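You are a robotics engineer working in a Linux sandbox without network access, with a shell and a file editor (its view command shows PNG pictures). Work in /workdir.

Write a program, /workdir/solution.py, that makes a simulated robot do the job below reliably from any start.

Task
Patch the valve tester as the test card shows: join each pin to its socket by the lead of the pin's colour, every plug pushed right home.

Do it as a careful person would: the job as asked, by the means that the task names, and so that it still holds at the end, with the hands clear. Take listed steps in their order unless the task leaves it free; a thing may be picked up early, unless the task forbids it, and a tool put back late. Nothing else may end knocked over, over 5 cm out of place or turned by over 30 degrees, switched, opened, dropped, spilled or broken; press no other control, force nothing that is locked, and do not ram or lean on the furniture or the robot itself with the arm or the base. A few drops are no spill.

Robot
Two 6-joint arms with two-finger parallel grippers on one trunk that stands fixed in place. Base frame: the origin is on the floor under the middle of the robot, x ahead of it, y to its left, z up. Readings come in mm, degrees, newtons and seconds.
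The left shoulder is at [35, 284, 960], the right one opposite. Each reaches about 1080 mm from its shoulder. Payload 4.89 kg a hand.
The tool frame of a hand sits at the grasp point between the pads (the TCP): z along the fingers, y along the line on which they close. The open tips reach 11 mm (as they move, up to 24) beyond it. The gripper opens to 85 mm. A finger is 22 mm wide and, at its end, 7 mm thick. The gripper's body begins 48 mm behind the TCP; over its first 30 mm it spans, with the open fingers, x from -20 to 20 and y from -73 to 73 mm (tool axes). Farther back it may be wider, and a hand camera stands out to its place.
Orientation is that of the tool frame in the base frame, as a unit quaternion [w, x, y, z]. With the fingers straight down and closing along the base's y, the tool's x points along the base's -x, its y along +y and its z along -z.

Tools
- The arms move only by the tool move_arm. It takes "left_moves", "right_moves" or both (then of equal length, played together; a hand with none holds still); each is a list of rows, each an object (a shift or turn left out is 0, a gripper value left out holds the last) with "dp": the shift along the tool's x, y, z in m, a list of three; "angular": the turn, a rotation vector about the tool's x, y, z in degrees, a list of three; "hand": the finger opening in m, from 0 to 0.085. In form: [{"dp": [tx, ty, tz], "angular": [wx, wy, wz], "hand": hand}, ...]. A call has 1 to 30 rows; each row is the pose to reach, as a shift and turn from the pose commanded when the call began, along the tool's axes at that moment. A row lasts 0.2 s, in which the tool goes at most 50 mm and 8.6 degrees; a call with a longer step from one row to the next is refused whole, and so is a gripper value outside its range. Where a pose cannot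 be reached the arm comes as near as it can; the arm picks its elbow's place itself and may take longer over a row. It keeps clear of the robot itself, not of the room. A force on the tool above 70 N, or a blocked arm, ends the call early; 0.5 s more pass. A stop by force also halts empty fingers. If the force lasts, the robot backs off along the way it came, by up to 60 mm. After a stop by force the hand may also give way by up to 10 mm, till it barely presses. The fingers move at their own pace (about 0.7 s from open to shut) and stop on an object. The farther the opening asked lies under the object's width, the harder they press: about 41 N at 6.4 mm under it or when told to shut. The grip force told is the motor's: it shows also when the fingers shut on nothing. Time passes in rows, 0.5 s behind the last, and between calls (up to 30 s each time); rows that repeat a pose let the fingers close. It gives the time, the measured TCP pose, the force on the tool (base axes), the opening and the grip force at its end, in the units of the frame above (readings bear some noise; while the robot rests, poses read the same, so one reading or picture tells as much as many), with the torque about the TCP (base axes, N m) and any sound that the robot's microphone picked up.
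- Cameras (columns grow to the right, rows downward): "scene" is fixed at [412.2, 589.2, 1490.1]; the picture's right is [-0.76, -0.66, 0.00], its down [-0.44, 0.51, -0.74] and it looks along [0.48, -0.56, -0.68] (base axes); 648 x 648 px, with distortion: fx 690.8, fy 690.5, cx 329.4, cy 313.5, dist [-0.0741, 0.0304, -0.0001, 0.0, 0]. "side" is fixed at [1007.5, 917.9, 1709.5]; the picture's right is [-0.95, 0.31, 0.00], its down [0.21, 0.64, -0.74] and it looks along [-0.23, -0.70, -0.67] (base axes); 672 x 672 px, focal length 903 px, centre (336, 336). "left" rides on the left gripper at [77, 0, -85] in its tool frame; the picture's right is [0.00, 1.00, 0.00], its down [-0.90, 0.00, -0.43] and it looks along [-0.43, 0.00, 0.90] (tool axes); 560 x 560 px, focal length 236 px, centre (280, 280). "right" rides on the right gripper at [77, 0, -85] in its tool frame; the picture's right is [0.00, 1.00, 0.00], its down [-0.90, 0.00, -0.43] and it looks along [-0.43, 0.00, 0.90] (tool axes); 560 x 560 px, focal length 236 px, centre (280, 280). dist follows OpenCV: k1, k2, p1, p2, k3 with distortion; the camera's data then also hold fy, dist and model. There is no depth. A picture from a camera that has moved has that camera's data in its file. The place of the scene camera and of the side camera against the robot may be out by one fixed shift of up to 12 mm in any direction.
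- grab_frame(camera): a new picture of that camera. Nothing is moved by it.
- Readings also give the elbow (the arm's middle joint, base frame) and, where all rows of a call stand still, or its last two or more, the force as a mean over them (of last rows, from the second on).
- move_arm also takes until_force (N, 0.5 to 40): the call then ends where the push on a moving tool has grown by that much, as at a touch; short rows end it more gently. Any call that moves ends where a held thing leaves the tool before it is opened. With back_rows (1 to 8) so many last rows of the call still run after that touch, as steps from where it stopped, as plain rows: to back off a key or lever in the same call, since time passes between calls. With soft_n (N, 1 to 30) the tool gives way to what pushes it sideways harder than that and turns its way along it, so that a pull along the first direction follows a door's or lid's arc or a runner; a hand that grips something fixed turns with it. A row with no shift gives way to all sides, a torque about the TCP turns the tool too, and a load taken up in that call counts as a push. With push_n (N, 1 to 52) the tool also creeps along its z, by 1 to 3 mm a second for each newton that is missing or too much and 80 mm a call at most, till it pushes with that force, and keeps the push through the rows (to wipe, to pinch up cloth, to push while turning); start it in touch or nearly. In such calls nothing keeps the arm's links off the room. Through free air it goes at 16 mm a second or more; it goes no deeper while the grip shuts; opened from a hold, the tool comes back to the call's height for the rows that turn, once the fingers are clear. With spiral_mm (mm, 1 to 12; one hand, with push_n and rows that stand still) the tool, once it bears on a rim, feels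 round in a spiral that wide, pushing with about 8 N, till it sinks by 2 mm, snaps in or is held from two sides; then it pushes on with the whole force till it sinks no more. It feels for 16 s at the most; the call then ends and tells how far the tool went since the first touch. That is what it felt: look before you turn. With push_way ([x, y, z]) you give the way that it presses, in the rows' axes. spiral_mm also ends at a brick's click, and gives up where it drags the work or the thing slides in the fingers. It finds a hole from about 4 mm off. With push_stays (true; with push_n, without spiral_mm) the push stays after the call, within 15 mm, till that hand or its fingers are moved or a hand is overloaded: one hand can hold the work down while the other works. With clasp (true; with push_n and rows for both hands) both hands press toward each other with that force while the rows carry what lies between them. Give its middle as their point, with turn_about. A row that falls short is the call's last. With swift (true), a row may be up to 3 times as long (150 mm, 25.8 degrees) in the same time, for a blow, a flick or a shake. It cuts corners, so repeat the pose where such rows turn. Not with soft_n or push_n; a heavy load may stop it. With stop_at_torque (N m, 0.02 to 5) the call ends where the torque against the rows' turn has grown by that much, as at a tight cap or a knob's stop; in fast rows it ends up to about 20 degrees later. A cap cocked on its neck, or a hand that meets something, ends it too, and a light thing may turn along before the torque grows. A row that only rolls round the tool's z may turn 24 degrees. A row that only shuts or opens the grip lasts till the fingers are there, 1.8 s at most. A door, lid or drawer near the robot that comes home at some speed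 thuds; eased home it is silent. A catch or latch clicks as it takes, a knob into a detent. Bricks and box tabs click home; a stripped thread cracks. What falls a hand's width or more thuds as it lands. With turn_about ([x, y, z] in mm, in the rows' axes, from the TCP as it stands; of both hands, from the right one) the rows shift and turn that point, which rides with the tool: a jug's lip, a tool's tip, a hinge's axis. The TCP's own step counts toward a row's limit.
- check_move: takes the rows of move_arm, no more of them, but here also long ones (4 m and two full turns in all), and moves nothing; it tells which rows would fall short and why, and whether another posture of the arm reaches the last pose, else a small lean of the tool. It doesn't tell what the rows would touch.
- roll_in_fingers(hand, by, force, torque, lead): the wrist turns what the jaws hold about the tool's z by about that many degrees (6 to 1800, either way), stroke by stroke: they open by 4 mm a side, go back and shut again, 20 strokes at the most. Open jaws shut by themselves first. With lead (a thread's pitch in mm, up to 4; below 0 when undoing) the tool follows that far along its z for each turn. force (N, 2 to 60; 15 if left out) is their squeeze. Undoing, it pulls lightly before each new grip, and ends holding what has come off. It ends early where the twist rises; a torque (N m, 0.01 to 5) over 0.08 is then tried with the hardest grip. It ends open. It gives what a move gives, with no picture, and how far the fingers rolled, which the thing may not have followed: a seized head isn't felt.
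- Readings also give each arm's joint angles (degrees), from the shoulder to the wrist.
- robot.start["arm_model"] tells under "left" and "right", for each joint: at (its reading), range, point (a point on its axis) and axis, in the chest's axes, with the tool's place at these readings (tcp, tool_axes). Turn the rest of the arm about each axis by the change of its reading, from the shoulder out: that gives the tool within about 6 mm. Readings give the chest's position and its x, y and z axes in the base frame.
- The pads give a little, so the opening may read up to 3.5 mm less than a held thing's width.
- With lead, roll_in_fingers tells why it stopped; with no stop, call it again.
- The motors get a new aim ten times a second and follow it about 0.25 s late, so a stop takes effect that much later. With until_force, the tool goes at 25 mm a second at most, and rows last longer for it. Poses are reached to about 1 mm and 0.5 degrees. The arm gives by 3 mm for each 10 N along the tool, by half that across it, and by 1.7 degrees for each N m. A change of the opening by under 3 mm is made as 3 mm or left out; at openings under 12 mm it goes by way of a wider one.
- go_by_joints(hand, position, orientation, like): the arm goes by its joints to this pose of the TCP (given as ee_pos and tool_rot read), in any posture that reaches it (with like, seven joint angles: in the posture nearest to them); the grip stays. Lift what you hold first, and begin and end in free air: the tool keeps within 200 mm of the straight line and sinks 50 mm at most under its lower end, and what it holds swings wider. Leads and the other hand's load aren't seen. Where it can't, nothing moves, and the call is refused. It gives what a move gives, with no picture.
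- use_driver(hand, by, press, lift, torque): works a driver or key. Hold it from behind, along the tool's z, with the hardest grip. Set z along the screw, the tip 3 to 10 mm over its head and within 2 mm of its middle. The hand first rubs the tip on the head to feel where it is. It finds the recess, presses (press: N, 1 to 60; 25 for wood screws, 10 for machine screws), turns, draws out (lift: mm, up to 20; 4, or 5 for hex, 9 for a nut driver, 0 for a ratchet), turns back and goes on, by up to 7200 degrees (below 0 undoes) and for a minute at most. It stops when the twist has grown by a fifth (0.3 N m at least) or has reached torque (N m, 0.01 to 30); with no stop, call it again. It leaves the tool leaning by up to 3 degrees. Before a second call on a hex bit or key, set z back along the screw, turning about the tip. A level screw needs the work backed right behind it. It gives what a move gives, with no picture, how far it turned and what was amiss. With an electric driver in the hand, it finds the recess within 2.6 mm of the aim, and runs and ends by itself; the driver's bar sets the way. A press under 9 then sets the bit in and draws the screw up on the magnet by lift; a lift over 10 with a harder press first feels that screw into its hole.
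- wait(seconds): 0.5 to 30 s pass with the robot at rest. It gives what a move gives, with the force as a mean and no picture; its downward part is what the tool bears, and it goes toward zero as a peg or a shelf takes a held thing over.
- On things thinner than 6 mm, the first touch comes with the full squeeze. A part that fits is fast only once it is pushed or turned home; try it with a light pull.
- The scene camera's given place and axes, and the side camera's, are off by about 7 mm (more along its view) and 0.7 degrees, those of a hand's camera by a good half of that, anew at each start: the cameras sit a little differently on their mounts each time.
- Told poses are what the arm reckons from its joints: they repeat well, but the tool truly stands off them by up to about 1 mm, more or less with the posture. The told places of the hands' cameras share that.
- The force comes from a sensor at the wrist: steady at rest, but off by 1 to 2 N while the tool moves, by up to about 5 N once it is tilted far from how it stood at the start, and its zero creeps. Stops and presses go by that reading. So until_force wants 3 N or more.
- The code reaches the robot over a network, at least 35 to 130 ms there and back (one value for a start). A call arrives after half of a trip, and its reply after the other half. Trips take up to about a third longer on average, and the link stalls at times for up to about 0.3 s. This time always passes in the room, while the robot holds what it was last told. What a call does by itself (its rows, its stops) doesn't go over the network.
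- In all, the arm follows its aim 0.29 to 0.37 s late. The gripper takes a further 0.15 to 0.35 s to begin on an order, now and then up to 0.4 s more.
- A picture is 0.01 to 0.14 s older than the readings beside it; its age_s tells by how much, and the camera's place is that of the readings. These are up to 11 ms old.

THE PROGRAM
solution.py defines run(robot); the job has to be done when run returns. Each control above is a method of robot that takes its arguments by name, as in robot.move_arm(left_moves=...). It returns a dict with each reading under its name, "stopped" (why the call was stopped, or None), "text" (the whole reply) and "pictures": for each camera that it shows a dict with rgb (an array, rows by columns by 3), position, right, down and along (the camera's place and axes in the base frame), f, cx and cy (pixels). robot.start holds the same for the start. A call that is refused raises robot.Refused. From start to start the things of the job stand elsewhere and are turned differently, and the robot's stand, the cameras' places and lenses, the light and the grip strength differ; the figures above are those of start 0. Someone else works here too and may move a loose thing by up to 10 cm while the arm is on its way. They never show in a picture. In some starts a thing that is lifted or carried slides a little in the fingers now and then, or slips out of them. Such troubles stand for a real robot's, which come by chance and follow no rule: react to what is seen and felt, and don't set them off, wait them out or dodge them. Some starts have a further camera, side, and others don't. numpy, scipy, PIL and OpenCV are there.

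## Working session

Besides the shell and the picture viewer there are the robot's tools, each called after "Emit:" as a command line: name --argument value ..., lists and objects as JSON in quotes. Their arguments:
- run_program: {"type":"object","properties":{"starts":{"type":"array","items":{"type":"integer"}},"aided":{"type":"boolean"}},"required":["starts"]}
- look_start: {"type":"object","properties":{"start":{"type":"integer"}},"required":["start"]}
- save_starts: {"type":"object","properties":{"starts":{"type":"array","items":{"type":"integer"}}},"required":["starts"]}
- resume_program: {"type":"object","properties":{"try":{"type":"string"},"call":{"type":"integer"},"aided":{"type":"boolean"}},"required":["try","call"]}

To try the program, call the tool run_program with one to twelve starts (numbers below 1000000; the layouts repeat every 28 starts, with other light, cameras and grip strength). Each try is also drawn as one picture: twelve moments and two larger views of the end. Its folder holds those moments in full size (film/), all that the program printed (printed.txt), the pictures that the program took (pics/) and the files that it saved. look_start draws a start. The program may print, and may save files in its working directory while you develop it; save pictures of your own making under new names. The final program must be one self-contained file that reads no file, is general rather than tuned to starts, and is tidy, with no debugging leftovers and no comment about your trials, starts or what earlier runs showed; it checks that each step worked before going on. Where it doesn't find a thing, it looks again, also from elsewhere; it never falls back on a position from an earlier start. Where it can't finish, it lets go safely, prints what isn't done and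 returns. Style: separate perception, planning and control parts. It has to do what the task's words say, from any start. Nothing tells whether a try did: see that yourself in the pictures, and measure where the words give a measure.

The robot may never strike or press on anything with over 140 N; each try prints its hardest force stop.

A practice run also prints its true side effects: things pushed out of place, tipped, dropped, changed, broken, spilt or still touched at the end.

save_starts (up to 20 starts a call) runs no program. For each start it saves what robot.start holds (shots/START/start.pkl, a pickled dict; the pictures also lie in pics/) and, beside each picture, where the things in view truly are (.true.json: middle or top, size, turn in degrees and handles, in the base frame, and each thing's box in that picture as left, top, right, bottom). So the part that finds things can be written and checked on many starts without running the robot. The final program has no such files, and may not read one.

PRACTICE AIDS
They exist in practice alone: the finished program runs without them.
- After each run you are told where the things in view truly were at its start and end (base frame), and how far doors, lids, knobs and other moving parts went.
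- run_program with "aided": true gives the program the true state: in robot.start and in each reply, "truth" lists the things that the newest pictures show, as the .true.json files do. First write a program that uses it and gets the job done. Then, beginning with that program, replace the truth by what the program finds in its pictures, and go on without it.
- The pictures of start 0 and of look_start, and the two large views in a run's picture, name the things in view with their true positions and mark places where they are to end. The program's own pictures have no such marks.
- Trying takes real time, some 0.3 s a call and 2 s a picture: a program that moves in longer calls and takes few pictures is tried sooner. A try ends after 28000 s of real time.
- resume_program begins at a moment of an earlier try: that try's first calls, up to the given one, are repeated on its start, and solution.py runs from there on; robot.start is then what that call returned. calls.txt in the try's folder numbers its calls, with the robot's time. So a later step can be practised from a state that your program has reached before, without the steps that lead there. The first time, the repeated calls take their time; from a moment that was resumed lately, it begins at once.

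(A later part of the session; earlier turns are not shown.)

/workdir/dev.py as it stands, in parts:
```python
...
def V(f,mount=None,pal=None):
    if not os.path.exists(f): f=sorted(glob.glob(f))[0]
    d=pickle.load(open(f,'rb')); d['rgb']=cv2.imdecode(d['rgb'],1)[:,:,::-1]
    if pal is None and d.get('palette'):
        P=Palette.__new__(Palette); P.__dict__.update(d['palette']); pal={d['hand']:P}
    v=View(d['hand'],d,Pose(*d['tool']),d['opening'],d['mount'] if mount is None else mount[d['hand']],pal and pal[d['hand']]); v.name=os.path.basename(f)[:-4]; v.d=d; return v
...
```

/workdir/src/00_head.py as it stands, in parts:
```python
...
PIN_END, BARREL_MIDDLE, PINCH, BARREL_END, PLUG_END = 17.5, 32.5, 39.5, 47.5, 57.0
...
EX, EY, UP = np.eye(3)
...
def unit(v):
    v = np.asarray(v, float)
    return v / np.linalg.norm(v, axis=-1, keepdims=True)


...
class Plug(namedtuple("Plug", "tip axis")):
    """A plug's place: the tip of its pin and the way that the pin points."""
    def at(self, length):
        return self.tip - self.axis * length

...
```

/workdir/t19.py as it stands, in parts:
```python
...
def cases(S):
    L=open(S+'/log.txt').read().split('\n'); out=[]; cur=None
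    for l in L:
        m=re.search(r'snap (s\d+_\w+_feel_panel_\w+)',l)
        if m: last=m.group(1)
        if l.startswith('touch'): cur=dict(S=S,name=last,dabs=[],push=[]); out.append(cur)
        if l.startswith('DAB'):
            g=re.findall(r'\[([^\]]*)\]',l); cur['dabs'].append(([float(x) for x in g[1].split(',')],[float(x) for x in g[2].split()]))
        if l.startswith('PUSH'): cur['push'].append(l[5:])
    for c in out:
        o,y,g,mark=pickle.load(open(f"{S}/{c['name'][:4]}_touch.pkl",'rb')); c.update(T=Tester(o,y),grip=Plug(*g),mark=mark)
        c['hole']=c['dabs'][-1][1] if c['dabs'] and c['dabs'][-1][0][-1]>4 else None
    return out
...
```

View /workdir/v/a.png

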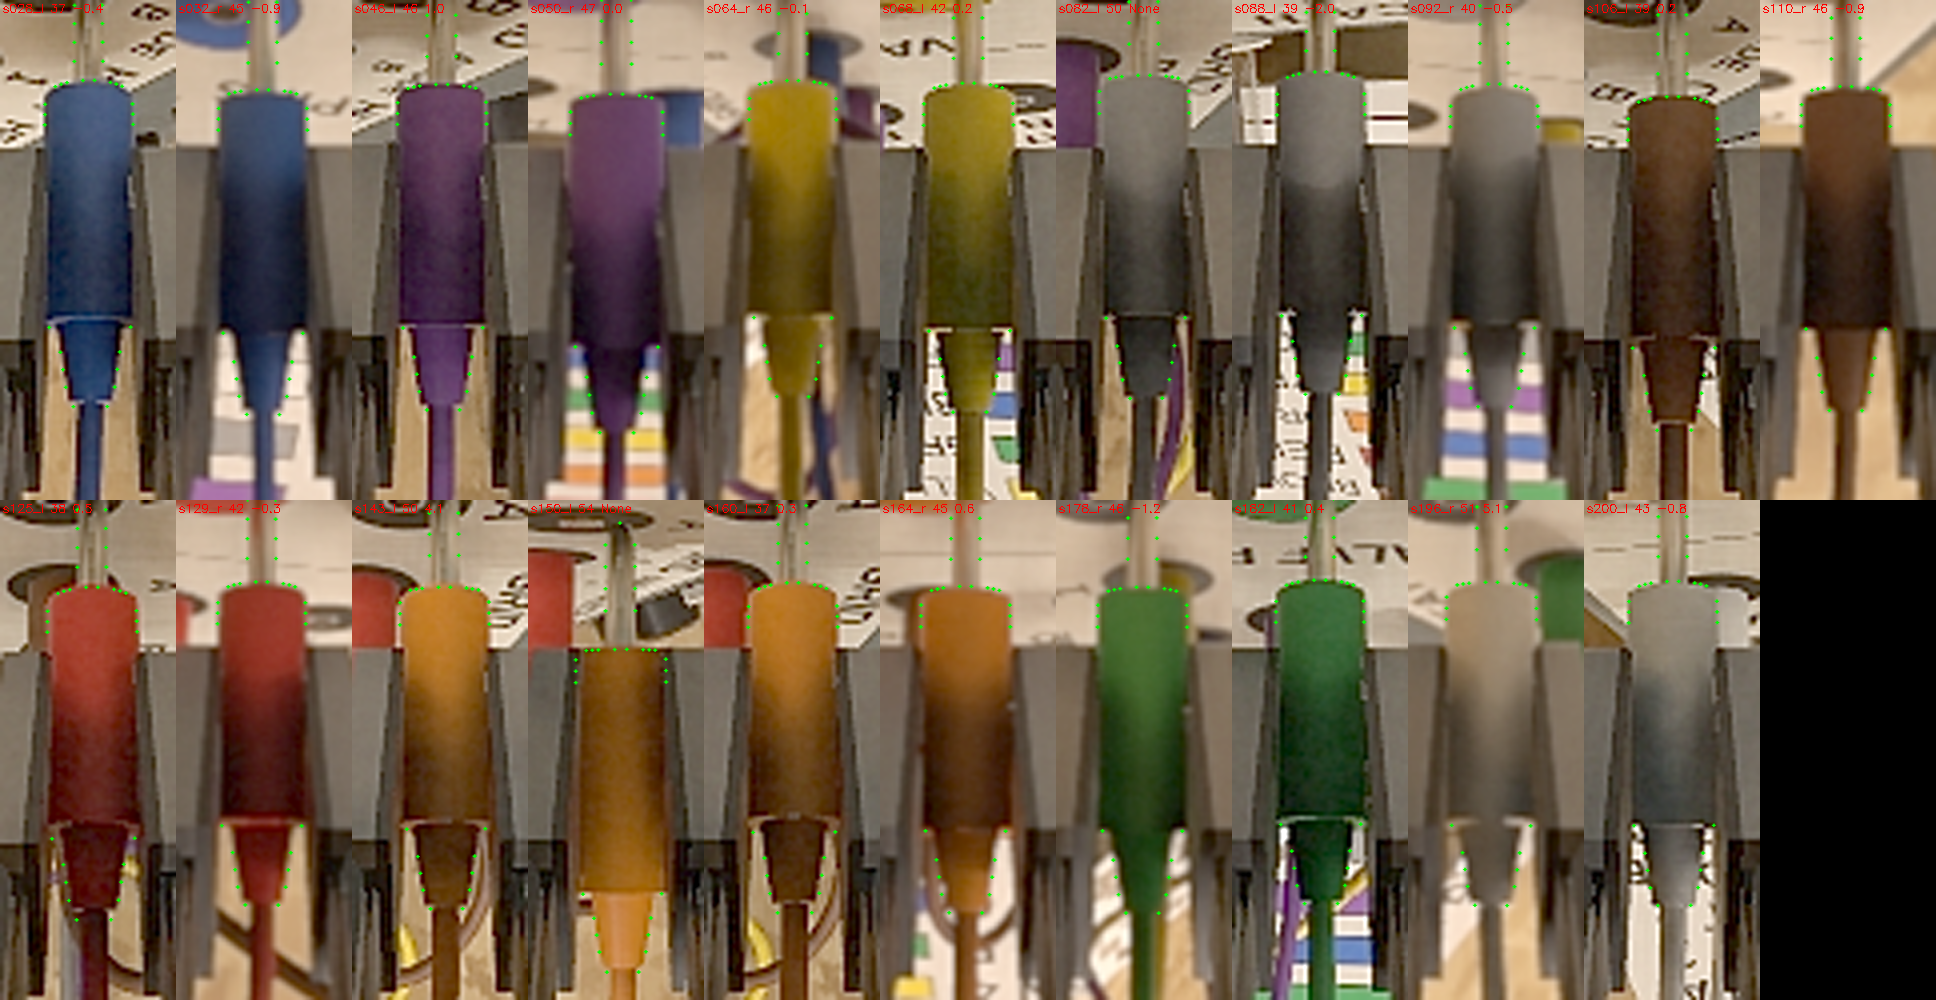

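```bash
cd /workdir; cat > t20.py <<'EOF'
from t19 import *
rows=[]
for S in sys.argv[1:]:
    L=open(S+'/log.txt').read()
    for c in cases(S):
        if not c['hole'] : continue
        v=V(f"{S}/{c['name']}.pkl"); g=c['grip']
        i=L.index('snap '+c['name']); pre=L[:i]
        m=list(re.finditer(r'grip %s Plug\(mid \[([^\]]*)\] ax \[([^\]]*)\]'%v.hand,pre))[-1]
        retry='SETBACK' in pre[m.start():]
        mid,ax=(np.array([float(x) for x in m.group(k).split()]) for k in (1,2)); ax=unit(ax); n=Plug(mid+ax*BARREL_MIDDLE,ax)
        front=g.at(PIN_END); side=np.cross(EY,g.axis); tip=g.tip-side*c['hole'][0]; true=Plug(tip,unit(tip-front))
        d=front-n.at(PIN_END); perp=d@np.cross(EY,n.axis); along=d@n.axis
        rows.append((true.slant-n.slant,perp,along,g.slant-n.slant,len(c['dabs']),retry,c['mark'][0],v.hand=='left'))
        print(S[-7:],c['name'][:6],c['name'].split('_')[-1],c['mark'][0],'noted %.0f est %.0f true %.1f perp %.1f along %.1f dabs %d y %.1f'%(n.slant,g.slant,true.slant,perp,along,len(c['dabs']),c['hole'][1]),'retry' if retry else '',c['push'])
r=np.array(rows); r=r[r[:,5]==0]
for cols in ([1],[1,2],[1,2,3],[1,2,6,7]):
    A=np.column_stack([r[:,cols],np.ones(len(r))]); w=np.linalg.lstsq(A,r[:,0],rcond=None)[0]; print(cols,np.round(w*100)/100,'%.2f'%np.std(r[:,0]-A@w),w)
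print(np.std(r[:,0]),np.std(r[:,0]-r[:,3]))
EOF
python t20.py runs/013_start*
```

```text
start10 s028_l blue 1 noted 39 est 37 true 38.2 perp -1.5 along 0.7 dabs 1 y 0.3  ['24 18.20 True']
start10 s032_r blue 0 noted 39 est 45 true 48.0 perp 1.1 along -0.9 dabs 1 y -0.0  ['24 17.93 True']
start10 s046_l purple 1 noted 39 est 46 true 42.3 perp -0.2 along -0.1 dabs 1 y -0.1  ['24 18.07 True']
start10 s050_r purple 0 noted 39 est 47 true 47.2 perp 5.2 along -3.1 dabs 1 y -0.2  ['24 8.27 False', '40 20.51 True']
start10 s064_r yellow 1 noted 39 est 46 true 46.6 perp -0.4 along 1.1 dabs 1 y 0.7  ['24 17.89 True']
start10 s068_l yellow 0 noted 39 est 42 true 41.8 perp 0.6 along -0.2 dabs 1 y -0.1  ['24 18.08 True']
start10 s088_l grey 1 noted 39 est 39 true 46.0 perp -1.8 along 2.4 dabs 1 y -0.2 retry ['24 18.68 True']
start10 s092_r grey 0 noted 39 est 40 true 41.3 perp -0.9 along 0.1 dabs 1 y 0.1 retry ['24 18.16 True']
start10 s106_l brown 1 noted 39 est 39 true 38.7 perp -0.4 along -1.9 dabs 1 y -0.2  ['24 18.23 True']
start10 s110_r brown 0 noted 39 est 46 true 48.9 perp 1.7 along -1.2 dabs 1 y -0.1  ['24 18.13 True']
start10 s125_l red 1 noted 39 est 38 true 35.9 perp -0.0 along -1.3 dabs 1 y -0.2  ['24 18.01 True']
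start10 s129_r red 0 noted 39 est 42 true 43.0 perp -0.0 along 0.3 dabs 1 y -0.1  ['24 18.21 True']
start10 s143_l orange 1 noted 39 est 50 true 36.8 perp 0.7 along -0.1 dabs 6 y -0.2  ['24 5.79 False', '40 23.75 False', '52 23.85 False']
start10 s160_l orange 1 noted 39 est 37 true 36.5 perp -0.6 along -0.8 dabs 1 y -0.2  ['24 18.12 True']
start10 s164_r orange 0 noted 39 est 45 true 43.5 perp 2.2 along -1.0 dabs 1 y -0.2 retry ['24 18.17 True']
start10 s178_r green 1 noted 39 est 46 true 50.4 perp 1.9 along -1.5 dabs 1 y -0.1  ['24 17.64 True']
start10 s182_l green 0 noted 39 est 41 true 39.8 perp -1.1 along 0.3 dabs 1 y -0.3  ['24 23.12 True']
start10 s196_r white 1 noted 39 est 51 true 35.2 perp 3.5 along -1.0 dabs 6 y -0.5  ['24 6.01 False', '40 23.34 True']
start10 s200_l white 0 noted 39 est 43 true 45.5 perp -1.0 along 0.2 dabs 1 y 0.1  ['24 17.78 True']
start19 s028_l blue 1 noted 39 est 41 true 47.3 perp 0.3 along -0.4 dabs 1 y -0.0  ['24 17.96 True']
start19 s032_r blue 0 noted 39 est 43 true 41.5 perp 1.4 along -1.0 dabs 1 y -0.2  ['24 17.91 True']
start19 s046_l purple 1 noted 39 est 41 true 43.5 perp 0.9 along 0.1 dabs 1 y 0.4  ['24 18.07 True']
start19 s050_r purple 0 noted 39 est 46 true 44.0 perp 3.5 along -2.1 dabs 1 y 0.1  ['24 11.08 False', '40 19.08 True']
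start19 s068_l grey 1 noted 39 est 43 true 44.8 perp -3.1 along -1.9 dabs 1 y 0.1  ['24 17.89 True']
start19 s072_r grey 0 noted 39 est 44 true 45.3 perp 1.2 along -0.7 dabs 1 y 0.1  ['24 17.99 True']
start19 s086_l brown 1 noted 39 est 44 true 42.1 perp 1.4 along -1.7 dabs 1 y 0.2  ['24 18.11 True']
start19 s090_r brown 0 noted 39 est 49 true 50.1 perp 2.7 along -1.2 dabs 1 y -0.2  ['24 17.01 True']
start19 s104_l red 1 noted 39 est 39 true 35.8 perp -0.4 along 0.3 dabs 1 y -0.2  ['24 18.05 True']
start19 s108_r red 0 noted 39 est 42 true 49.6 perp 0.7 along -1.3 dabs 1 y 0.5  ['24 17.94 True']
start19 s134_l orange 1 noted 39 est 36 true 38.1 perp -1.7 along 0.2 dabs 1 y -0.2  ['24 14.10 False', '40 18.01 True']
start19 s144_r orange 0 noted 39 est 39 true 40.1 perp 2.8 along -1.6 dabs 1 y -0.2 retry ['24 18.29 True']
_start2 s028_l blue 1 noted 39 est 43 true 42.5 perp 1.0 along -1.4 dabs 1 y 0.1  ['24 17.80 True']
_start2 s032_r blue 0 noted 39 est 51 true 49.5 perp 4.2 along -1.6 dabs 1 y -0.0  ['24 16.95 True']
_start2 s047_l purple 1 noted 39 est 46 true 41.2 perp 1.8 along -0.7 dabs 2 y 0.5  ['24 18.22 True']
_start2 s051_r purple 0 noted 39 est 50 true 52.1 perp 2.8 along -0.6 dabs 1 y -0.3  ['24 17.95 True']
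_start2 s065_r yellow 1 noted 39 est 50 true 40.5 perp 3.9 along -0.7 dabs 2 y -0.0  ['24 6.98 False', '40 7.48 False', '52 9.41 False']
_start2 s072_r yellow 1 noted 39 est 48 true 49.7 perp 2.7 along -1.1 dabs 1 y -0.5 retry ['24 17.98 True']
_start2 s076_l yellow 0 noted 39 est 43 true 43.0 perp 0.8 along -1.0 dabs 1 y -0.3 retry ['24 9.95 False', '40 18.23 True']
_start2 s122_l grey 1 noted 45 est 47 true 42.4 perp 0.4 along -2.2 dabs 1 y -0.1  ['24 17.58 True']
_start2 s126_r grey 0 noted 39 est 46 true 44.9 perp 2.5 along -0.4 dabs 1 y 0.3 retry ['24 18.05 True']
_start2 s146_l brown 1 noted 39 est 47 true 42.9 perp 2.0 along -2.0 dabs 1 y 0.1 retry ['24 18.52 True']
_start2 s150_r brown 0 noted 39 est 46 true 47.0 perp 2.0 along -0.4 dabs 1 y 0.1 retry ['24 17.79 True']
_start2 s164_l red 1 noted 39 est 43 true 35.0 perp -0.3 along -0.3 dabs 2 y 0.1  ['24 14.12 False', '40 18.73 True']
_start2 s168_r red 0 noted 39 est 44 true 46.3 perp 0.3 along -0.4 dabs 1 y 0.2  ['24 17.93 True']
_start2 s214_l orange 1 noted 39 est 44 true 42.2 perp 1.2 along -1.1 dabs 1 y 0.1  ['24 17.98 True']
_start2 s218_r orange 0 noted 39 est 41 true 40.5 perp 0.3 along -0.3 dabs 1 y 0.3 retry ['24 17.78 True']
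start25 s029_l blue 1 noted 38 est 49 true 46.7 perp 1.3 along -0.2 dabs 1 y -0.0  ['24 18.40 True']
start25 s033_r blue 0 noted 39 est 39 true 43.9 perp -1.7 along -0.4 dabs 1 y -0.2  ['24 17.68 True']
start25 s047_l purple 1 noted 39 est 47 true 52.6 perp -0.9 along -0.2 dabs 1 y 0.3  ['24 13.63 False', '40 21.07 True']
start25 s051_r purple 0 noted 39 est 44 true 45.7 perp 0.7 along -0.3 dabs 1 y 0.3  ['24 17.86 True']
start25 s065_r yellow 1 noted 39 est 41 true 43.5 perp -0.0 along -0.7 dabs 1 y 0.1  ['24 18.12 True']
start25 s069_l yellow 0 noted 39 est 45 true 55.4 perp 1.5 along -1.7 dabs 3 y -0.1  ['24 7.44 False', '40 19.55 True']
start25 s091_l grey 1 noted 39 est 45 true 42.8 perp 1.4 along 1.2 dabs 1 y 0.2 retry ['24 18.00 True']
start25 s095_r grey 0 noted 39 est 43 true 48.0 perp 0.9 along -1.1 dabs 1 y -0.4 retry ['24 17.49 True']
start25 s115_l brown 1 noted 39 est 44 true 43.5 perp -0.0 along -1.5 dabs 1 y -0.2 retry ['24 18.10 True']
start25 s119_r brown 0 noted 39 est 46 true 46.8 perp 2.2 along -1.5 dabs 1 y -0.0 retry ['24 17.85 True']
start25 s173_l red 1 noted 39 est 52 true 42.5 perp -1.2 along 1.7 dabs 2 y -0.2 retry ['24 5.88 False', '40 23.90 True']
start25 s177_r red 0 noted 39 est 42 true 42.4 perp -0.2 along -0.3 dabs 1 y 0.0 retry ['24 18.27 True']
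start25 s204_l orange 1 noted 45 est 51 true 52.0 perp 1.8 along -1.2 dabs 1 y -0.6  ['24 18.08 True']
start25 s208_r orange 0 noted 39 est 44 true 40.3 perp 1.8 along -1.9 dabs 1 y 0.1 retry ['24 14.91 False', '40 21.40 True']
start25 s225_r green 1 noted 39 est 51 true 45.9 perp 2.9 along -1.2 dabs 1 y 0.2  ['24 18.25 True']
_start4 s029_l blue 1 noted 39 est 52 true 50.6 perp 2.7 along -0.5 dabs 1 y -0.0  ['24 18.37 True']
_start4 s033_r blue 0 noted 39 est 40 true 40.4 perp -0.7 along -0.2 dabs 1 y 0.3  ['24 18.17 True']
_start4 s047_l purple 1 noted 39 est 46 true 44.2 perp 1.1 along 0.1 dabs 1 y 0.2  ['24 18.30 True']
_start4 s051_r purple 0 noted 39 est 46 true 44.6 perp 2.7 along -0.7 dabs 1 y 0.1  ['24 18.61 True']
_start4 s065_r yellow 1 noted 39 est 40 true 45.9 perp 0.0 along 0.7 dabs 1 y 0.3  ['24 18.43 True']
_start4 s069_l yellow 0 noted 39 est 40 true 46.7 perp -1.3 along -0.6 dabs 1 y 0.0  ['24 17.85 True']
_start4 s083_l grey 1 noted 39 est 44 true 34.7 perp 1.7 along 0.1 dabs 2 y -0.2  ['24 12.09 False', '40 23.08 True']
_start4 s090_r grey 0 noted 39 est 44 true 41.3 perp 1.8 along -0.3 dabs 1 y 0.7 retry ['24 18.07 True']
_start5 s028_l blue 1 noted 39 est 39 true 40.2 perp 0.5 along -0.7 dabs 1 y 0.0  ['24 17.76 True']
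_start6 s029_l blue 1 noted 39 est 52 true 50.7 perp 0.9 along -0.0 dabs 1 y 0.2  ['24 18.08 True']
_start6 s033_r blue 0 noted 39 est 43 true 41.7 perp 1.2 along -1.0 dabs 1 y -0.2  ['24 17.83 True']
_start6 s047_l purple 1 noted 39 est 40 true 41.9 perp -0.5 along -0.5 dabs 1 y -0.2  ['24 17.75 True']
_start6 s051_r purple 0 noted 39 est 43 true 43.6 perp 1.4 along -1.0 dabs 1 y -0.4  ['24 17.05 True']
_start6 s065_r yellow 1 noted 38 est 42 true 40.5 perp 1.5 along 0.2 dabs 1 y -0.1  ['24 17.96 True']
_start6 s069_l yellow 0 noted 39 est 48 true 53.8 perp 2.4 along -3.1 dabs 1 y -0.1  ['24 13.54 False', '40 13.32 False', '52 12.96 False']
_start6 s076_l yellow 0 noted 39 est 52 true 48.4 perp 3.7 along -3.3 dabs 1 y -0.1 retry ['24 17.90 True']
_start6 s090_l grey 1 noted 39 est 49 true 38.6 perp 2.6 along -0.1 dabs 6 y 0.1  ['24 6.40 False', '40 8.33 False', '52 18.81 True']
_start6 s094_r grey 0 noted 39 est 48 true 44.6 perp 3.2 along -2.5 dabs 1 y 0.0  ['24 18.01 True']
_start6 s120_l brown 1 noted 45 est 48 true 49.1 perp 0.8 along -1.2 dabs 1 y 0.0  ['24 17.80 True']
_start6 s124_r brown 0 noted 39 est 44 true 48.6 perp 0.9 along -1.0 dabs 1 y -0.2 retry ['24 18.03 True']
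_start6 s142_l red 1 noted 39 est 38 true 35.7 perp -0.4 along -0.4 dabs 1 y -0.3  ['24 17.92 True']
_start6 s146_r red 0 noted 39 est 39 true 44.1 perp -1.8 along 0.1 dabs 1 y -0.2  ['24 17.55 True']
_start6 s200_l orange 1 noted 45 est 50 true 52.7 perp 1.3 along -1.3 dabs 1 y -0.0  ['24 14.02 False', '40 17.97 True']
_start6 s204_r orange 0 noted 39 est 38 true 36.9 perp 1.7 along -1.2 dabs 1 y 0.0 retry ['24 17.93 True']
_start8 s029_l blue 1 noted 39 est 36 true 45.3 perp -1.2 along -0.1 dabs 3 y 0.2  ['24 7.82 False', '40 9.28 False', '52 11.12 False']
_start8 s036_l blue 1 noted 39 est 33 true 43.8 perp -1.6 along -0.2 dabs 3 y 0.1 retry ['24 8.06 False', '40 9.15 False', '52 10.89 False']
_start8 s043_l blue 1 noted 39 est 33 true 40.4 perp -1.2 along 0.0 dabs 3 y -0.1 retry ['24 9.72 False', '40 11.63 False', '52 12.47 False']
_start8 s050_l blue 1 noted 39 est 30 true 41.2 perp -2.6 along -0.1 dabs 3 y 0.2 retry ['24 9.81 False', '40 11.11 False', '52 12.51 False']
_start8 s057_l blue 1 noted 39 est 30 true 37.1 perp -2.5 along -0.2 dabs 3 y 0.1 retry ['24 12.23 False', '40 18.57 True']
_start8 s061_r blue 0 noted 39 est 40 true 51.4 perp -1.0 along -1.9 dabs 7 y -0.1 retry ['24 11.19 False', '40 17.56 True']
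_start8 s075_l purple 1 noted 39 est 35 true 47.9 perp -1.9 along -0.1 dabs 7 y -0.1  ['24 7.76 False', '40 9.18 False', '52 18.46 True']
_start8 s079_r purple 0 noted 39 est 44 true 47.1 perp 1.4 along -1.5 dabs 1 y 0.4  ['24 18.00 True']
_start8 s093_r yellow 1 noted 39 est 43 true 41.0 perp 0.7 along -1.2 dabs 1 y 0.1  ['24 17.94 True']
_start8 s097_l yellow 0 noted 39 est 34 true 40.9 perp -3.4 along -0.1 dabs 1 y -0.1  ['24 17.78 True']
_start8 s111_l grey 1 noted 39 est 31 true 29.2 perp -3.3 along 0.4 dabs 1 y -0.4  ['24 17.78 True']
_start8 s115_r grey 0 noted 39 est 46 true 51.7 perp 1.8 along -2.3 dabs 1 y 0.3  ['24 17.54 True']
_start8 s129_l brown 1 noted 39 est 48 true 45.6 perp 2.7 along -1.4 dabs 1 y 0.1  ['24 18.15 True']
_start8 s133_r brown 0 noted 39 est 44 true 44.0 perp 1.5 along -1.1 dabs 1 y -0.1  ['24 17.67 True']
_start8 s147_l red 1 noted 39 est 45 true 36.2 perp 2.2 along -0.7 dabs 2 y -0.3  ['24 6.80 False', '40 7.32 False', '52 8.71 False']
_start8 s170_l red 1 noted 39 est 42 true 41.2 perp 0.2 along -0.6 dabs 1 y -0.5  ['24 15.76 False', '40 17.80 True']
_start8 s174_r red 0 noted 39 est 49 true 49.9 perp 1.1 along -1.0 dabs 1 y 0.1 retry ['24 18.06 True']
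_start8 s204_l orange 1 noted 39 est 34 true 36.2 perp -1.3 along -0.6 dabs 1 y -0.0  ['24 18.12 True']
_start8 s208_r orange 0 noted 39 est 45 true 43.2 perp 3.4 along -3.0 dabs 1 y 0.1 retry ['24 7.31 False', '40 8.13 False', '52 18.38 True']
_start8 s222_r green 1 noted 39 est 42 true 41.2 perp -0.3 along 0.7 dabs 1 y 0.1  ['24 17.97 True']
[1] [0.9 3.7] 4.85 [0.9 3.7]
[1, 2] [ 0.6 -1.2  3.1] 4.77 [ 0.6 -1.2  3.1]
[1, 2, 3] [-1.1 -1.7  0.8  0.6] 4.30 [-1.1 -1.7  0.8  0.6]
[1, 2, 6, 7] [ 0.6 -0.7 -3.6 -0.   5.7] 4.45 [ 0.6 -0.7 -3.6 -0.   5.7]
5.101265639800822 4.968654061595627
```

```bash
cd /workdir; grep -A70 "===== green" runs/013_start2/log.txt | grep -v snap | cut -c1-250 | sed -n '1,200p' | tail -32; awk '/===== green/{f=1} f' runs/013_start2/log.txt | grep -v snap | cut -c1-250 | sed -n '52,80p'
```

```text
grip right Plug(mid [ 5.   0.  17.7] ax [0.63 0.   0.78])
TAKEN 12.10 Plug(mid [777.3 182.1 832.4] ax [ 0.08  0.07 -0.99]) 43.60 [ 2.  -0.6 -2.2] 0.79
swing margin -12.66
   [810] let_hang t=1445.7 real=2434 n=21  L [732.9 193.4 860.7] e=0.7/0.3 F=[-0.6  0.4  0. ] o=11.7 R [ 819.2  152.9 1033.6] e=1.1/0.2 F=[-0.6  0.  -1. ] o=12.1  [hardest press of base, trunk or arm so far: 81 N, stops so far: 2]
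   [811] release t=1447.3 real=2436 n=1  L [732.8 193.5 860.7] e=0.1/0.0 F=[-0.8  0.4  0.2] o=45.1  [hardest press of base, trunk or arm so far: 81 N, stops so far: 2]
   [812] release t=1449.2 real=2438 n=6  L [697.5 207.6 907.3] e=0.2/0.2 F=[-0.5  0.1 -0.2] o=45.1  [hardest press of base, trunk or arm so far: 81 N, stops so far: 2]
   [813] watch_hanging t=1450.3 real=2440 n=2  L [702.3 241.7 905.5] e=0.4/0.2 F=[-0.8  0.2 -0.1] o=45.1  [hardest press of base, trunk or arm so far: 81 N, stops so far: 2]
   [816] watch_hanging t=1456.4 real=2445 n=3  L [675.6 177.6 905.5] e=0.6/0.5 F=[-0.1  0.5 -0.4] o=45.1  [hardest press of base, trunk or arm so far: 81 N, stops so far: 2]
hanging Plug(mid [754.8 191.  833.5] ax [ 0.12 -0.08 -0.99]) 0.72 expected [756.4 182.3 832.4] held Plug(mid [ 828.4  154.7 1018.6] ax [ 0.7  -0.27 -0.66])
   [818] take_hanging t=1458.3 real=2448 n=4  L [712.7 209.5 882.4] e=0.7/0.0 F=[-1.4 -0.6  0.4] o=45.1  [hardest press of base, trunk or arm so far: 81 N, stops so far: 2]
refit Plug(mid [755.7 191.  832.8] ax [ 0.14 -0.1  -0.99]) 0.74
   [820] take_hanging t=1460.5 real=2450 n=6  L [747.3 195.5 847.6] e=0.8/0.3 F=[-1.3 -0.1  0.3] o=45.1  [hardest press of base, trunk or arm so far: 81 N, stops so far: 2]
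   [821] settle t=1461.5 real=2451 n=1  L [745.2 195.6 847.9] e=1.3/0.3 F=[-1.3  0.2  0.1] o=45.1  [hardest press of base, trunk or arm so far: 81 N, stops so far: 2]
   [822] settle t=1462.4 real=2452 n=1  L [746.8 194.9 848. ] e=0.7/0.5 F=[-0.7  0.4  0.6] o=45.1  [hardest press of base, trunk or arm so far: 81 N, stops so far: 2]
   [823] take_hanging t=1464.1 real=2454 n=1  L [746.8 195.  848. ] e=0.1/0.0 F=[-0.7  0.5  0.2] o=11.7  [hardest press of base, trunk or arm so far: 81 N, stops so far: 2]
grip left Plug(mid [ 4.9  0.  17.4] ax [ 0.63 -0.    0.78])
TAKEN 11.70 Plug(mid [757.1 191.1 832.8] ax [ 0.13 -0.09 -0.99]) 39.35 [-0.7  0.8  0.8] 0.77
ways {left: [[8.74, 15.00], [0.18, -0.00]], right: [[0.25, -75.00], [0.19, 0.00]]} right
pair margin 54.33
   [825] plug_first t=1470.2 real=2465 n=25  L [ 681.2 -155.3  989.9] e=1.3/0.3 F=[-0.4  0.7  0.1] o=11.7 R [ 794.2 -244.2 1001.6] e=1.5/0.3 F=[-1.5 -0.7 -2.2] o=11.7  [hardest press of base, trunk or arm so far: 81 N, stops so far: 2]
   [826] plug_first t=1473.1 real=2471 n=11  L [ 717.4 -149.3  887.3] e=0.6/0.3 F=[-0.7  0.6 -0.6] o=11.7 R [ 841.1 -236.5  864.9] e=0.8/0.3 F=[-1.9 -1.3 -1.1] o=11.7  [hardest press of base, trunk or arm so far: 81 N, stops so far: 2]
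hover [ 1.3 -0.3 -0. ] 3 [27.4 -0.5 41. ] 43.53 0.74
   [828] feel_panel t=1474.5 real=2476 n=2  R [ 840.9 -235.6  856.5] e=0.5/0.6 F=[-1.6 -1.  -1.3] o=11.7  [hardest press of base, trunk or arm so far: 81 N, stops so far: 2]
   [829] sink t=1477.4 real=2484 n=17 {'until_force': 6} R [ 845.3 -234.8  844.7] e=13.5/0.2 F=[-2.1 -0.8 -0.8] o=11.7 STOP stopped in row 12 (right hand): the force on the tool changed by as much as was asked; the commanded pose now lies on the row'
touch 0.49 [ 1.1 -1.2  0.4] 3 [32.8 -0.5 34.6] 56.18 0.72
   [832] plug_in t=1479.8 real=2491 n=7  R [ 838.  -236.2  863.9] e=0.5/0.0 F=[-1.3 -1.1 -2.1] o=11.7  [hardest press of base, trunk or arm so far: 81 N, stops so far: 2]
SETBACK green the plug has shifted in the fingers
   truth [[[845.00, -228.00, 846.00], -35.00, 19], [[733.00, -150.00, 870.00], -178.00, 19]]
swing margin -47.57
   [837] let_hang t=1488.0 real=2529 n=27  L [ 783.7  246.4 1034.1] e=0.5/0.2 F=[-0.2  1.2 -0.5] o=11.7 R [753.7 156.  858.8] e=14.4/2.3 F=[ -1.2 -34.   -9.6] o=11.7  [hardest press of base, trunk or arm so far: 81 N, stops so far: 2]
SETBACK green a move ended early (it fell short)
   truth [[[756.00, 162.00, 838.00], -54.00, 8], [[790.00, 254.00, 1013.00], 109.00, 48]]
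   truth [[[756.00, 162.00, 838.00], -54.00, 8], [[790.00, 254.00, 1013.00], 109.00, 48]]
swing margin 31.38
   [842] let_hang t=1491.5 real=2547 n=4  L [ 783.6  247.7 1033.6] e=0.9/0.1 F=[0.4 1.2 0.1] o=11.7 R [747.9 175.2 864.1] e=6.7/0.8 F=[  0.5 -16.4 -10.3] o=11.7  [hardest press of base, trunk or arm so far: 81 N, stops so far: 2]
   [843] release t=1494.3 real=2559 n=1  R [747.6 170.4 858.2] e=7.6/1.2 F=[-1.8 -8.8 -6.5] o=45.1  [hardest press of base, trunk or arm so far: 81 N, stops so far: 2]
   [844] release t=1496.8 real=2568 n=6  R [730.9 145.6 916.2] e=15.1/2.5 F=[-1.5 -0.9 -1.3] o=45.5  [heard: pop, pop, hardest press of base, trunk or arm so far: 81 N, stops so far: 2]
SETBACK green a move ended early (it fell short)
   truth [[[753.00, 160.00, 831.00], -70.00, 7], [[790.00, 256.00, 1013.00], 109.00, 48]]
   [849] watch_hanging t=1500.1 real=2577 n=3  R [758.  103.2 905.4] e=0.4/0.3 F=[-1.9 -0.2 -1.3] o=45.1  [hardest press of base, trunk or arm so far: 81 N, stops so far: 2]
   [852] watch_hanging t=1506.2 real=2583 n=3  R [694.1 133.6 905.4] e=0.6/0.2 F=[-1.5 -0.9 -1.4] o=45.1  [hardest press of base, trunk or arm so far: 81 N, stops so far: 2]
hanging Plug(mid [729.3 135.8 785.7] ax [ 0.26  0.59 -0.76]) 0.63 expected [756.9 184.3 832.5] held Plug(mid [ 788.8  253.1 1016.5] ax [ 0.31  0.66 -0.68])
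   [854] take_hanging t=1510.1 real=2593 n=14  R [683.  108.5 841.1] e=20.9/1.6 F=[16.9 -4.6 39.4] o=44.0  [hardest press of base, trunk or arm so far: 81 N, stops so far: 2]
SETBACK green a move ended early (it fell short)
   truth [[[751.00, 161.00, 830.00], -72.00, 6], [[790.00, 256.00, 1013.00], 110.00, 48]]
   [859] watch_hanging t=1516.2 real=2622 n=17  R [779.9 109.5 885.5] e=21.0/1.4 F=[-2.4 -1.2 -1.6] o=45.5  [hardest press of base, trunk or arm so far: 81 N, stops so far: 2]
SETBACK green a move ended early (it fell short)
   truth [[[783.00, 164.00, 835.00], -64.00, 15], [[790.00, 256.00, 1013.00], 110.00, 48]]
   [864] watch_hanging t=1520.7 real=2630 n=9  R [730.2 107.8 905.1] e=0.4/0.1 F=[-0.5 -0.3 -1.1] o=45.1  [hardest press of base, trunk or arm so far: 81 N, stops so far: 2]
   [867] watch_hanging t=1526.8 real=2636 n=3  R [681.2 157.4 905.5] e=0.6/0.1 F=[-0.6 -0.5 -0.8] o=45.1  [hardest press of base, trunk or arm so far: 81 N, stops so far: 2]
hanging Plug(mid [785.5 166.5 837.2] ax [ 0.34  0.29 -0.9 ]) 0.62 expected [756.8 184.1 832.5] held Plug(mid [ 788.7  252.9 1016.5] ax [ 0.31  0.66 -0.68])
   [869] take_hanging t=1529.4 real=2640 n=7  R [739.9 123.6 864.1] e=1.3/0.5 F=[-1.  -1.2 -1.2] o=45.5  [hardest press of base, trunk or arm so far: 81 N, stops so far: 2]
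refit Plug(mid [785.3 166.4 837.4] ax [ 0.33  0.28 -0.9 ]) 0.55
   [871] take_hanging t=1531.6 real=2646 n=6  R [774.3 155.8 848.4] e=1.2/0.3 F=[-4.6 -1.8  1.9] o=45.1  [hardest press of base, trunk or arm so far: 81 N, stops so far: 2]
   [872] settle t=1532.5 real=2649 n=1  R [774.8 156.4 847.9] e=0.2/0.4 F=[-5.1 -2.6  3.3] o=45.5  [hardest press of base, trunk or arm so far: 81 N, stops so far: 2]
   [873] take_hanging t=1534.0 real=2655 n=1  R [776.6 155.9 846. ] e=2.7/0.7 F=[ 0.8 -3.  -0.4] o=11.7  [hardest press of base, trunk or arm so far: 81 N, stops so far: 2]
grip right Plug(mid [ 3.5  0.  15.6] ax [ 0.71 -0.    0.71])
TAKEN 11.70 Plug(mid [785.7 165.2 837.8] ax [ 0.31  0.27 -0.91]) 46.73 [ 0.5  0.4 -1.4] 0.34
ways {left: [[8.74, 15.00], [3.89, -0.00]], right: [[0.25, -75.00], [0.19, 0.00]]} right
pair margin -19.09
   [875] plug_first t=1540.0 real=2672 n=24  L [693.3 112.4 989.4] e=0.6/0.4 F=[ 0.1  0.7 -0.1] o=11.7 R [807.9  24.8 999.6] e=1.4/0.4 F=[-2.  -1.2 -2.2] o=11.7  [hardest press of base, trunk or arm so far: 81 N, stops so far: 2]
```

```bash
cd /workdir; for s in 2 4 5 6 8 10 19 25; do echo "--- $s"; grep -m1 -B4 "hardest press" runs/013_start$s/log.txt | grep -v snap | cut -c1-260; grep -n "margin -\|heard: [^s]" runs/013_start$s/log.txt | cut -c1-200 | head -5; done
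```

```text
--- 2
   [364] plug_first t=670.8 real=1049 n=4  L [811.7 -89.1 860. ] e=1.3/0.1 F=[-0.1 -0.3 -0.6] o=11.7 R [ 727.9 -208.7  885.5] e=0.7/0.2 F=[ 0.1 -0.1 -0.9] o=12.3  
hover [-1.   0.4  0.7] 9 [31.9  0.2 32. ] 59.38 0.76
   [366] feel_panel t=672.2 real=1052 n=2  L [817.4 -82.7 852.6] e=0.6/0.2 F=[-0.6 -0.5  0.1] o=11.7  
   [367] sink t=675.6 real=1060 n=16 {'until_force': 6} L [820.2 -82.9 858.1] e=30.1/0.4 F=[-0.6  0.  -0.3] o=11.7 STOP stopped in row 10 (left hand): the arm was blocked (forearm on something outside); the commanded pose is now the measured one [hardest press
153:swing margin -14.17
258:pair margin -19.19
497:swing margin -51.22
599:swing margin -6.65
906:swing margin -3.15
--- 4
--- 5
--- 6
   [217] sink t=399.8 real=534 n=5 {'until_force': 9} L [768.4 -36.3 819.3] e=6.5/0.4 F=[ 0.6 -0.1 -2.8] o=11.5 STOP stopped in row 5 (left hand): the force on the tool changed by as much as was asked; the commanded pose now lies on the row's line 
   [218] sink t=401.5 real=537 n=5 {'until_force': 9} L [769.3 -36.5 816.5] e=3.5/0.4 F=[-1.4 -0.6  2.9] o=11.5  
DAB [0. 0.] [1.16, 2.53, 5.39] [-1.8 -0.1]
   [220] sink t=405.0 real=544 n=24 {'until_force': 24} L [771.1 -36.3 808.3] e=28.8/1.0 F=[-10.2   1.8   2.4] o=11.5 STOP stopped in row 15 (left hand): the arm was blocked (forearm on something outside); the commanded pose is now the measured one [hardest pr
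707:swing margin -1.99
785:swing margin -2.07
973:swing margin -49.42
983:   [742] release t=1289.3 real=2005 n=6  R [702.  208.2 912.1] e=19.3/2.0 F=[ 0.7 -0.4  0.4] o=44.8  [heard: pop, pop, hardest press of base, trunk or arm so far: 136 N, stops so far: 3]
--- 8
311:swing margin -8.20
419:swing margin -0.51
437:pair margin -10.73
504:swing margin -0.74
588:swing margin -3.99
--- 10
149:swing margin -2.89
702:swing margin -3.07
--- 19
   [285] find_hole t=527.7 real=701 n=4  R [816.6  67.3 824.5] e=0.5/0.2 F=[ 2.4 -0.4 -1.8] o=12.0  
   [286] sink t=530.0 real=705 n=8 {'until_force': 7} R [820.2  66.9 816.6] e=2.7/0.4 F=[2.7 0.6 3.9] o=12.0  
DAB [0. 0.] [6.30] [-0.5 -0.2]
--- 25
781:swing margin -17.77
```

```bash
cd /workdir; for s in 4 25 8; do echo "--- $s"; grep -B5 "fell short" runs/013_start$s/log.txt | grep -v "snap\|truth" | cut -c1-230 | head -22; done; echo; echo ---- 5; grep "DAB\|^touch\|^hover\|SETBACK" runs/013_start5/log.txt | cut -c1-120 | head -24
```

```text
--- 4
PUSH 40 23.08 True
   [277] release t=512.1 real=699 n=1  L [845.7  30.4 825.4] e=0.1/0.3 F=[-0.4  1.5  0.6] o=23.2  
   [278] release t=515.0 real=703 n=11  L [789.4 134.2 902.4] e=13.3/1.3 F=[ 0.3  1.3 -0.1] o=23.2  
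SETBACK grey a move ended early (it fell short)
--- 25
PUSH 40 21.40 True
   [798] release t=1394.2 real=2475 n=1  R [811.2  60.5 802.7] e=0.1/0.2 F=[0.4 0.  1. ] o=23.8  
   [799] release t=1397.1 real=2478 n=11  R [681.8  65.6 848.6] e=18.3/1.5 F=[ 0.5 -0.8 -0.2] o=23.8  
SETBACK orange a move ended early (it fell short)
--
PUSH 24 18.25 True
   [851] release t=1490.3 real=2620 n=1  R [ 855.4 -122.2  826.1] e=0.5/0.0 F=[-2.1  3.6  0.1] o=22.7  
   [852] release t=1493.3 real=2632 n=11  R [ 790.3 -218.4  895.9] e=16.0/2.0 F=[  5.7  32.9 -12.3] o=21.6  
SETBACK green a move ended early (it fell short)
   [857] rest t=1499.2 real=2647 n=15  R [ 594.9 -326.3 1026. ] e=10.1/2.0 F=[0.1 0.3 0.4] o=22.7  
SETBACK green a move ended early (it fell short)
--- 8
PUSH 24 17.97 True
   [797] release t=1476.9 real=2559 n=1  R [ 787.6 -218.6  829.1] e=0.8/0.0 F=[-0.5  1.6  1.1] o=23.2  
   [798] release t=1479.8 real=2572 n=11  R [ 730.8 -305.3  915.3] e=16.3/2.1 F=[  4.7  27.7 -17.3] o=22.3  
SETBACK green a move ended early (it fell short)

---- 5
hover [ 0.3 -0.2  0.6] 10 [25.   0.3 42.8] 39.65 0.76
touch 0.45 [ 0.3 -0.2  0.6] 10 [25.   0.2 42.2] 38.94 0.74
DAB [0. 0.] [5.70] [-0.4  0. ]
hover [ 0.1  0.2 -0.2] 17 [20.9 -0.2 45.2] 32.74 0.73
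touch 1.40 [ 0.2  0.4 -0.2] 15 [21.2 -0.1 43.5] 31.96 0.71
DAB [0. 0.] [-0.05] [ 0.4 -0.1]
DAB [1.6 0. ] [0.05] [1.2 0.2]
DAB [-1.6  0. ] [-0.12] [-1.8 -0.3]
DAB [0.8 1.3] [0.16] [1.3 1.4]
DAB [-0.8 -1.3] [-0.15] [-0.8 -1.6]
DAB [3.1 0. ] [-0.01] [2.6 0.4]
DAB [-3.1  0. ] [0.21] [-2.4 -0.3]
DAB [ 0.8 -1.3] [0.00] [ 0.5 -1.2]
DAB [-0.8  1.3] [0.12] [-1.   1.2]
SETBACK blue the pin does not find its hole
hover [-0.   0.2 -0.4] 17 [20.7  0.1 45.2] 30.33 0.67
touch 1.57 [ 0.2  0.3 -0. ] 15 [20.1 -0.2 43.4] 27.79 0.65
DAB [0. 0.] [0.26] [-0.4  0.5]
DAB [1.6 0. ] [0.50] [ 2.4 -0.4]
DAB [-1.6  0. ] [0.67, 0.64] [-1.4  0.1]
DAB [0.8 1.3] [0.73, 0.75] [0.8 1.4]
DAB [-0.8 -1.3] [0.58, 0.62] [-0.6 -0.9]
DAB [3.1 0. ] [0.66, 0.79] [ 2.8 -0.8]
DAB [-3.1  0. ] [0.72, 0.78] [-3.3 -0.1]
```

```bash
cd /workdir; grep -A6 "^   \[852\]" runs/013_start25/log.txt | cut -c1-100; grep -A6 "^   \[798\]" runs/013_start8/log.txt | cut -c1-100;  grep -A9 "^   \[220\]" runs/013_start6/log.txt | cut -c1-330; grep -A12 "^   \[367\]" runs/013_start2/log.txt | cut -c1-130
```

```text
   [852] release t=1493.3 real=2632 n=11  R [ 790.3 -218.4  895.9] e=16.0/2.0 F=[  5.7  32.9 -12.3] 
SETBACK green a move ended early (it fell short)
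   [854] snap s228_left_patch_green
   [855] snap s229_right_patch_green
   [856] snap s230_scene_patch_green.jpg
   truth [[[753.00, -11.00, 869.00], -141.00, 19], [[860.00, -175.00, 811.00], -99.00, 21]]
   [857] rest t=1499.2 real=2647 n=15  R [ 594.9 -326.3 1026. ] e=10.1/2.0 F=[0.1 0.3 0.4] o=22.7  
   [798] release t=1479.8 real=2572 n=11  R [ 730.8 -305.3  915.3] e=16.3/2.1 F=[  4.7  27.7 -17.3] 
SETBACK green a move ended early (it fell short)
   [800] snap s225_left_patch_green
   [801] snap s226_right_patch_green
   [802] snap s227_scene_patch_green.jpg
   truth [[[799.00, -270.00, 811.00], -26.00, 21], [[675.00, -122.00, 870.00], 174.00, 20]]
   [803] rest t=1485.4 real=2590 n=15  R [ 597.9 -326.4 1026. ] e=9.0/1.8 F=[-0.2 -1.3 -0.3] o=23.2 
   [220] sink t=405.0 real=544 n=24 {'until_force': 24} L [771.1 -36.3 808.3] e=28.8/1.0 F=[-10.2   1.8   2.4] o=11.5 STOP stopped in row 15 (left hand): the arm was blocked (forearm on something outside); the commanded pose is now the measured one [hardest press of base, trunk or arm so far: 136 N, stops so far: 1]
PUSH 24 13.54 False
   [221] sink t=406.0 real=545 n=19 {'until_force': 40} L [771.  -36.3 808.5] e=29.2/0.2 F=[-10.3   1.5   2.6] o=11.5 STOP stopped in row 2 (left hand): the arm was blocked (forearm on something outside); the commanded pose is now the measured one [hardest press of base, trunk or arm so far: 136 N, stops so far: 2]
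PUSH 40 13.32 False
   [222] push_home t=407.4 real=547 n=3 {'push_n': 52, 'spiral_mm': 1} L [771.1 -36.1 808.9] e=0.5/0.1 F=[-10.3   1.2   1.5] o=11.5 STOP stopped in row 3 (left hand): the arm was blocked (forearm on something outside); the commanded pose is now the measured one [the left tool went since the first touch: [-0.2, 0.0, 0.3], hardest
PUSH 52 12.96 False
   [223] snap s071_left_plug_in_yellow
   [224] plug_in t=410.1 real=553 n=10  L [761.2 -36.8 838.8] e=2.2/0.1 F=[-3.6 -1.  -3. ] o=11.5  [hardest press of base, trunk or arm so far: 136 N, stops so far: 3]
SETBACK yellow the plug does not go home
   [226] snap s072_left_patch_yellow
   [367] sink t=675.6 real=1060 n=16 {'until_force': 6} L [820.2 -82.9 858.1] e=30.1/0.4 F=[-0.6  0.  -0.3] o=11.7 STOP stopped in
   [368] sink t=679.4 real=1068 n=19 {'until_force': 12} L [825.1 -83.4 862.8] e=33.2/0.4 F=[-0.3 -0.5 -0.1] o=11.7 STOP stopped i
   [369] snap s104_left_feel_panel_grey
touch -18.70 [-1.   0.6  0.5] 8 [46.6 -0.  44.5] 56.37 0.49
   [370] snap s105_left_plug_in_grey
   [371] plug_in t=680.7 real=1071 n=1  L [824.3 -83.9 864.8] e=0.4/0.1 F=[-0.1 -0.4  0. ] o=11.7  [hardest press of base, trunk o
SETBACK grey the plug has shifted in the fingers
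   [373] snap s106_left_patch_grey
   [374] snap s107_right_patch_grey
   [375] snap s108_scene_patch_grey.jpg
   truth []
swing margin -51.22
   [376] let_hang t=688.4 real=1085 n=25  L [746.7 187.7 881.4] e=1.0/0.2 F=[-0.2  0.4 -0.2] o=11.7 R [ 820.3  155.7 1031.8] e=0.6
```

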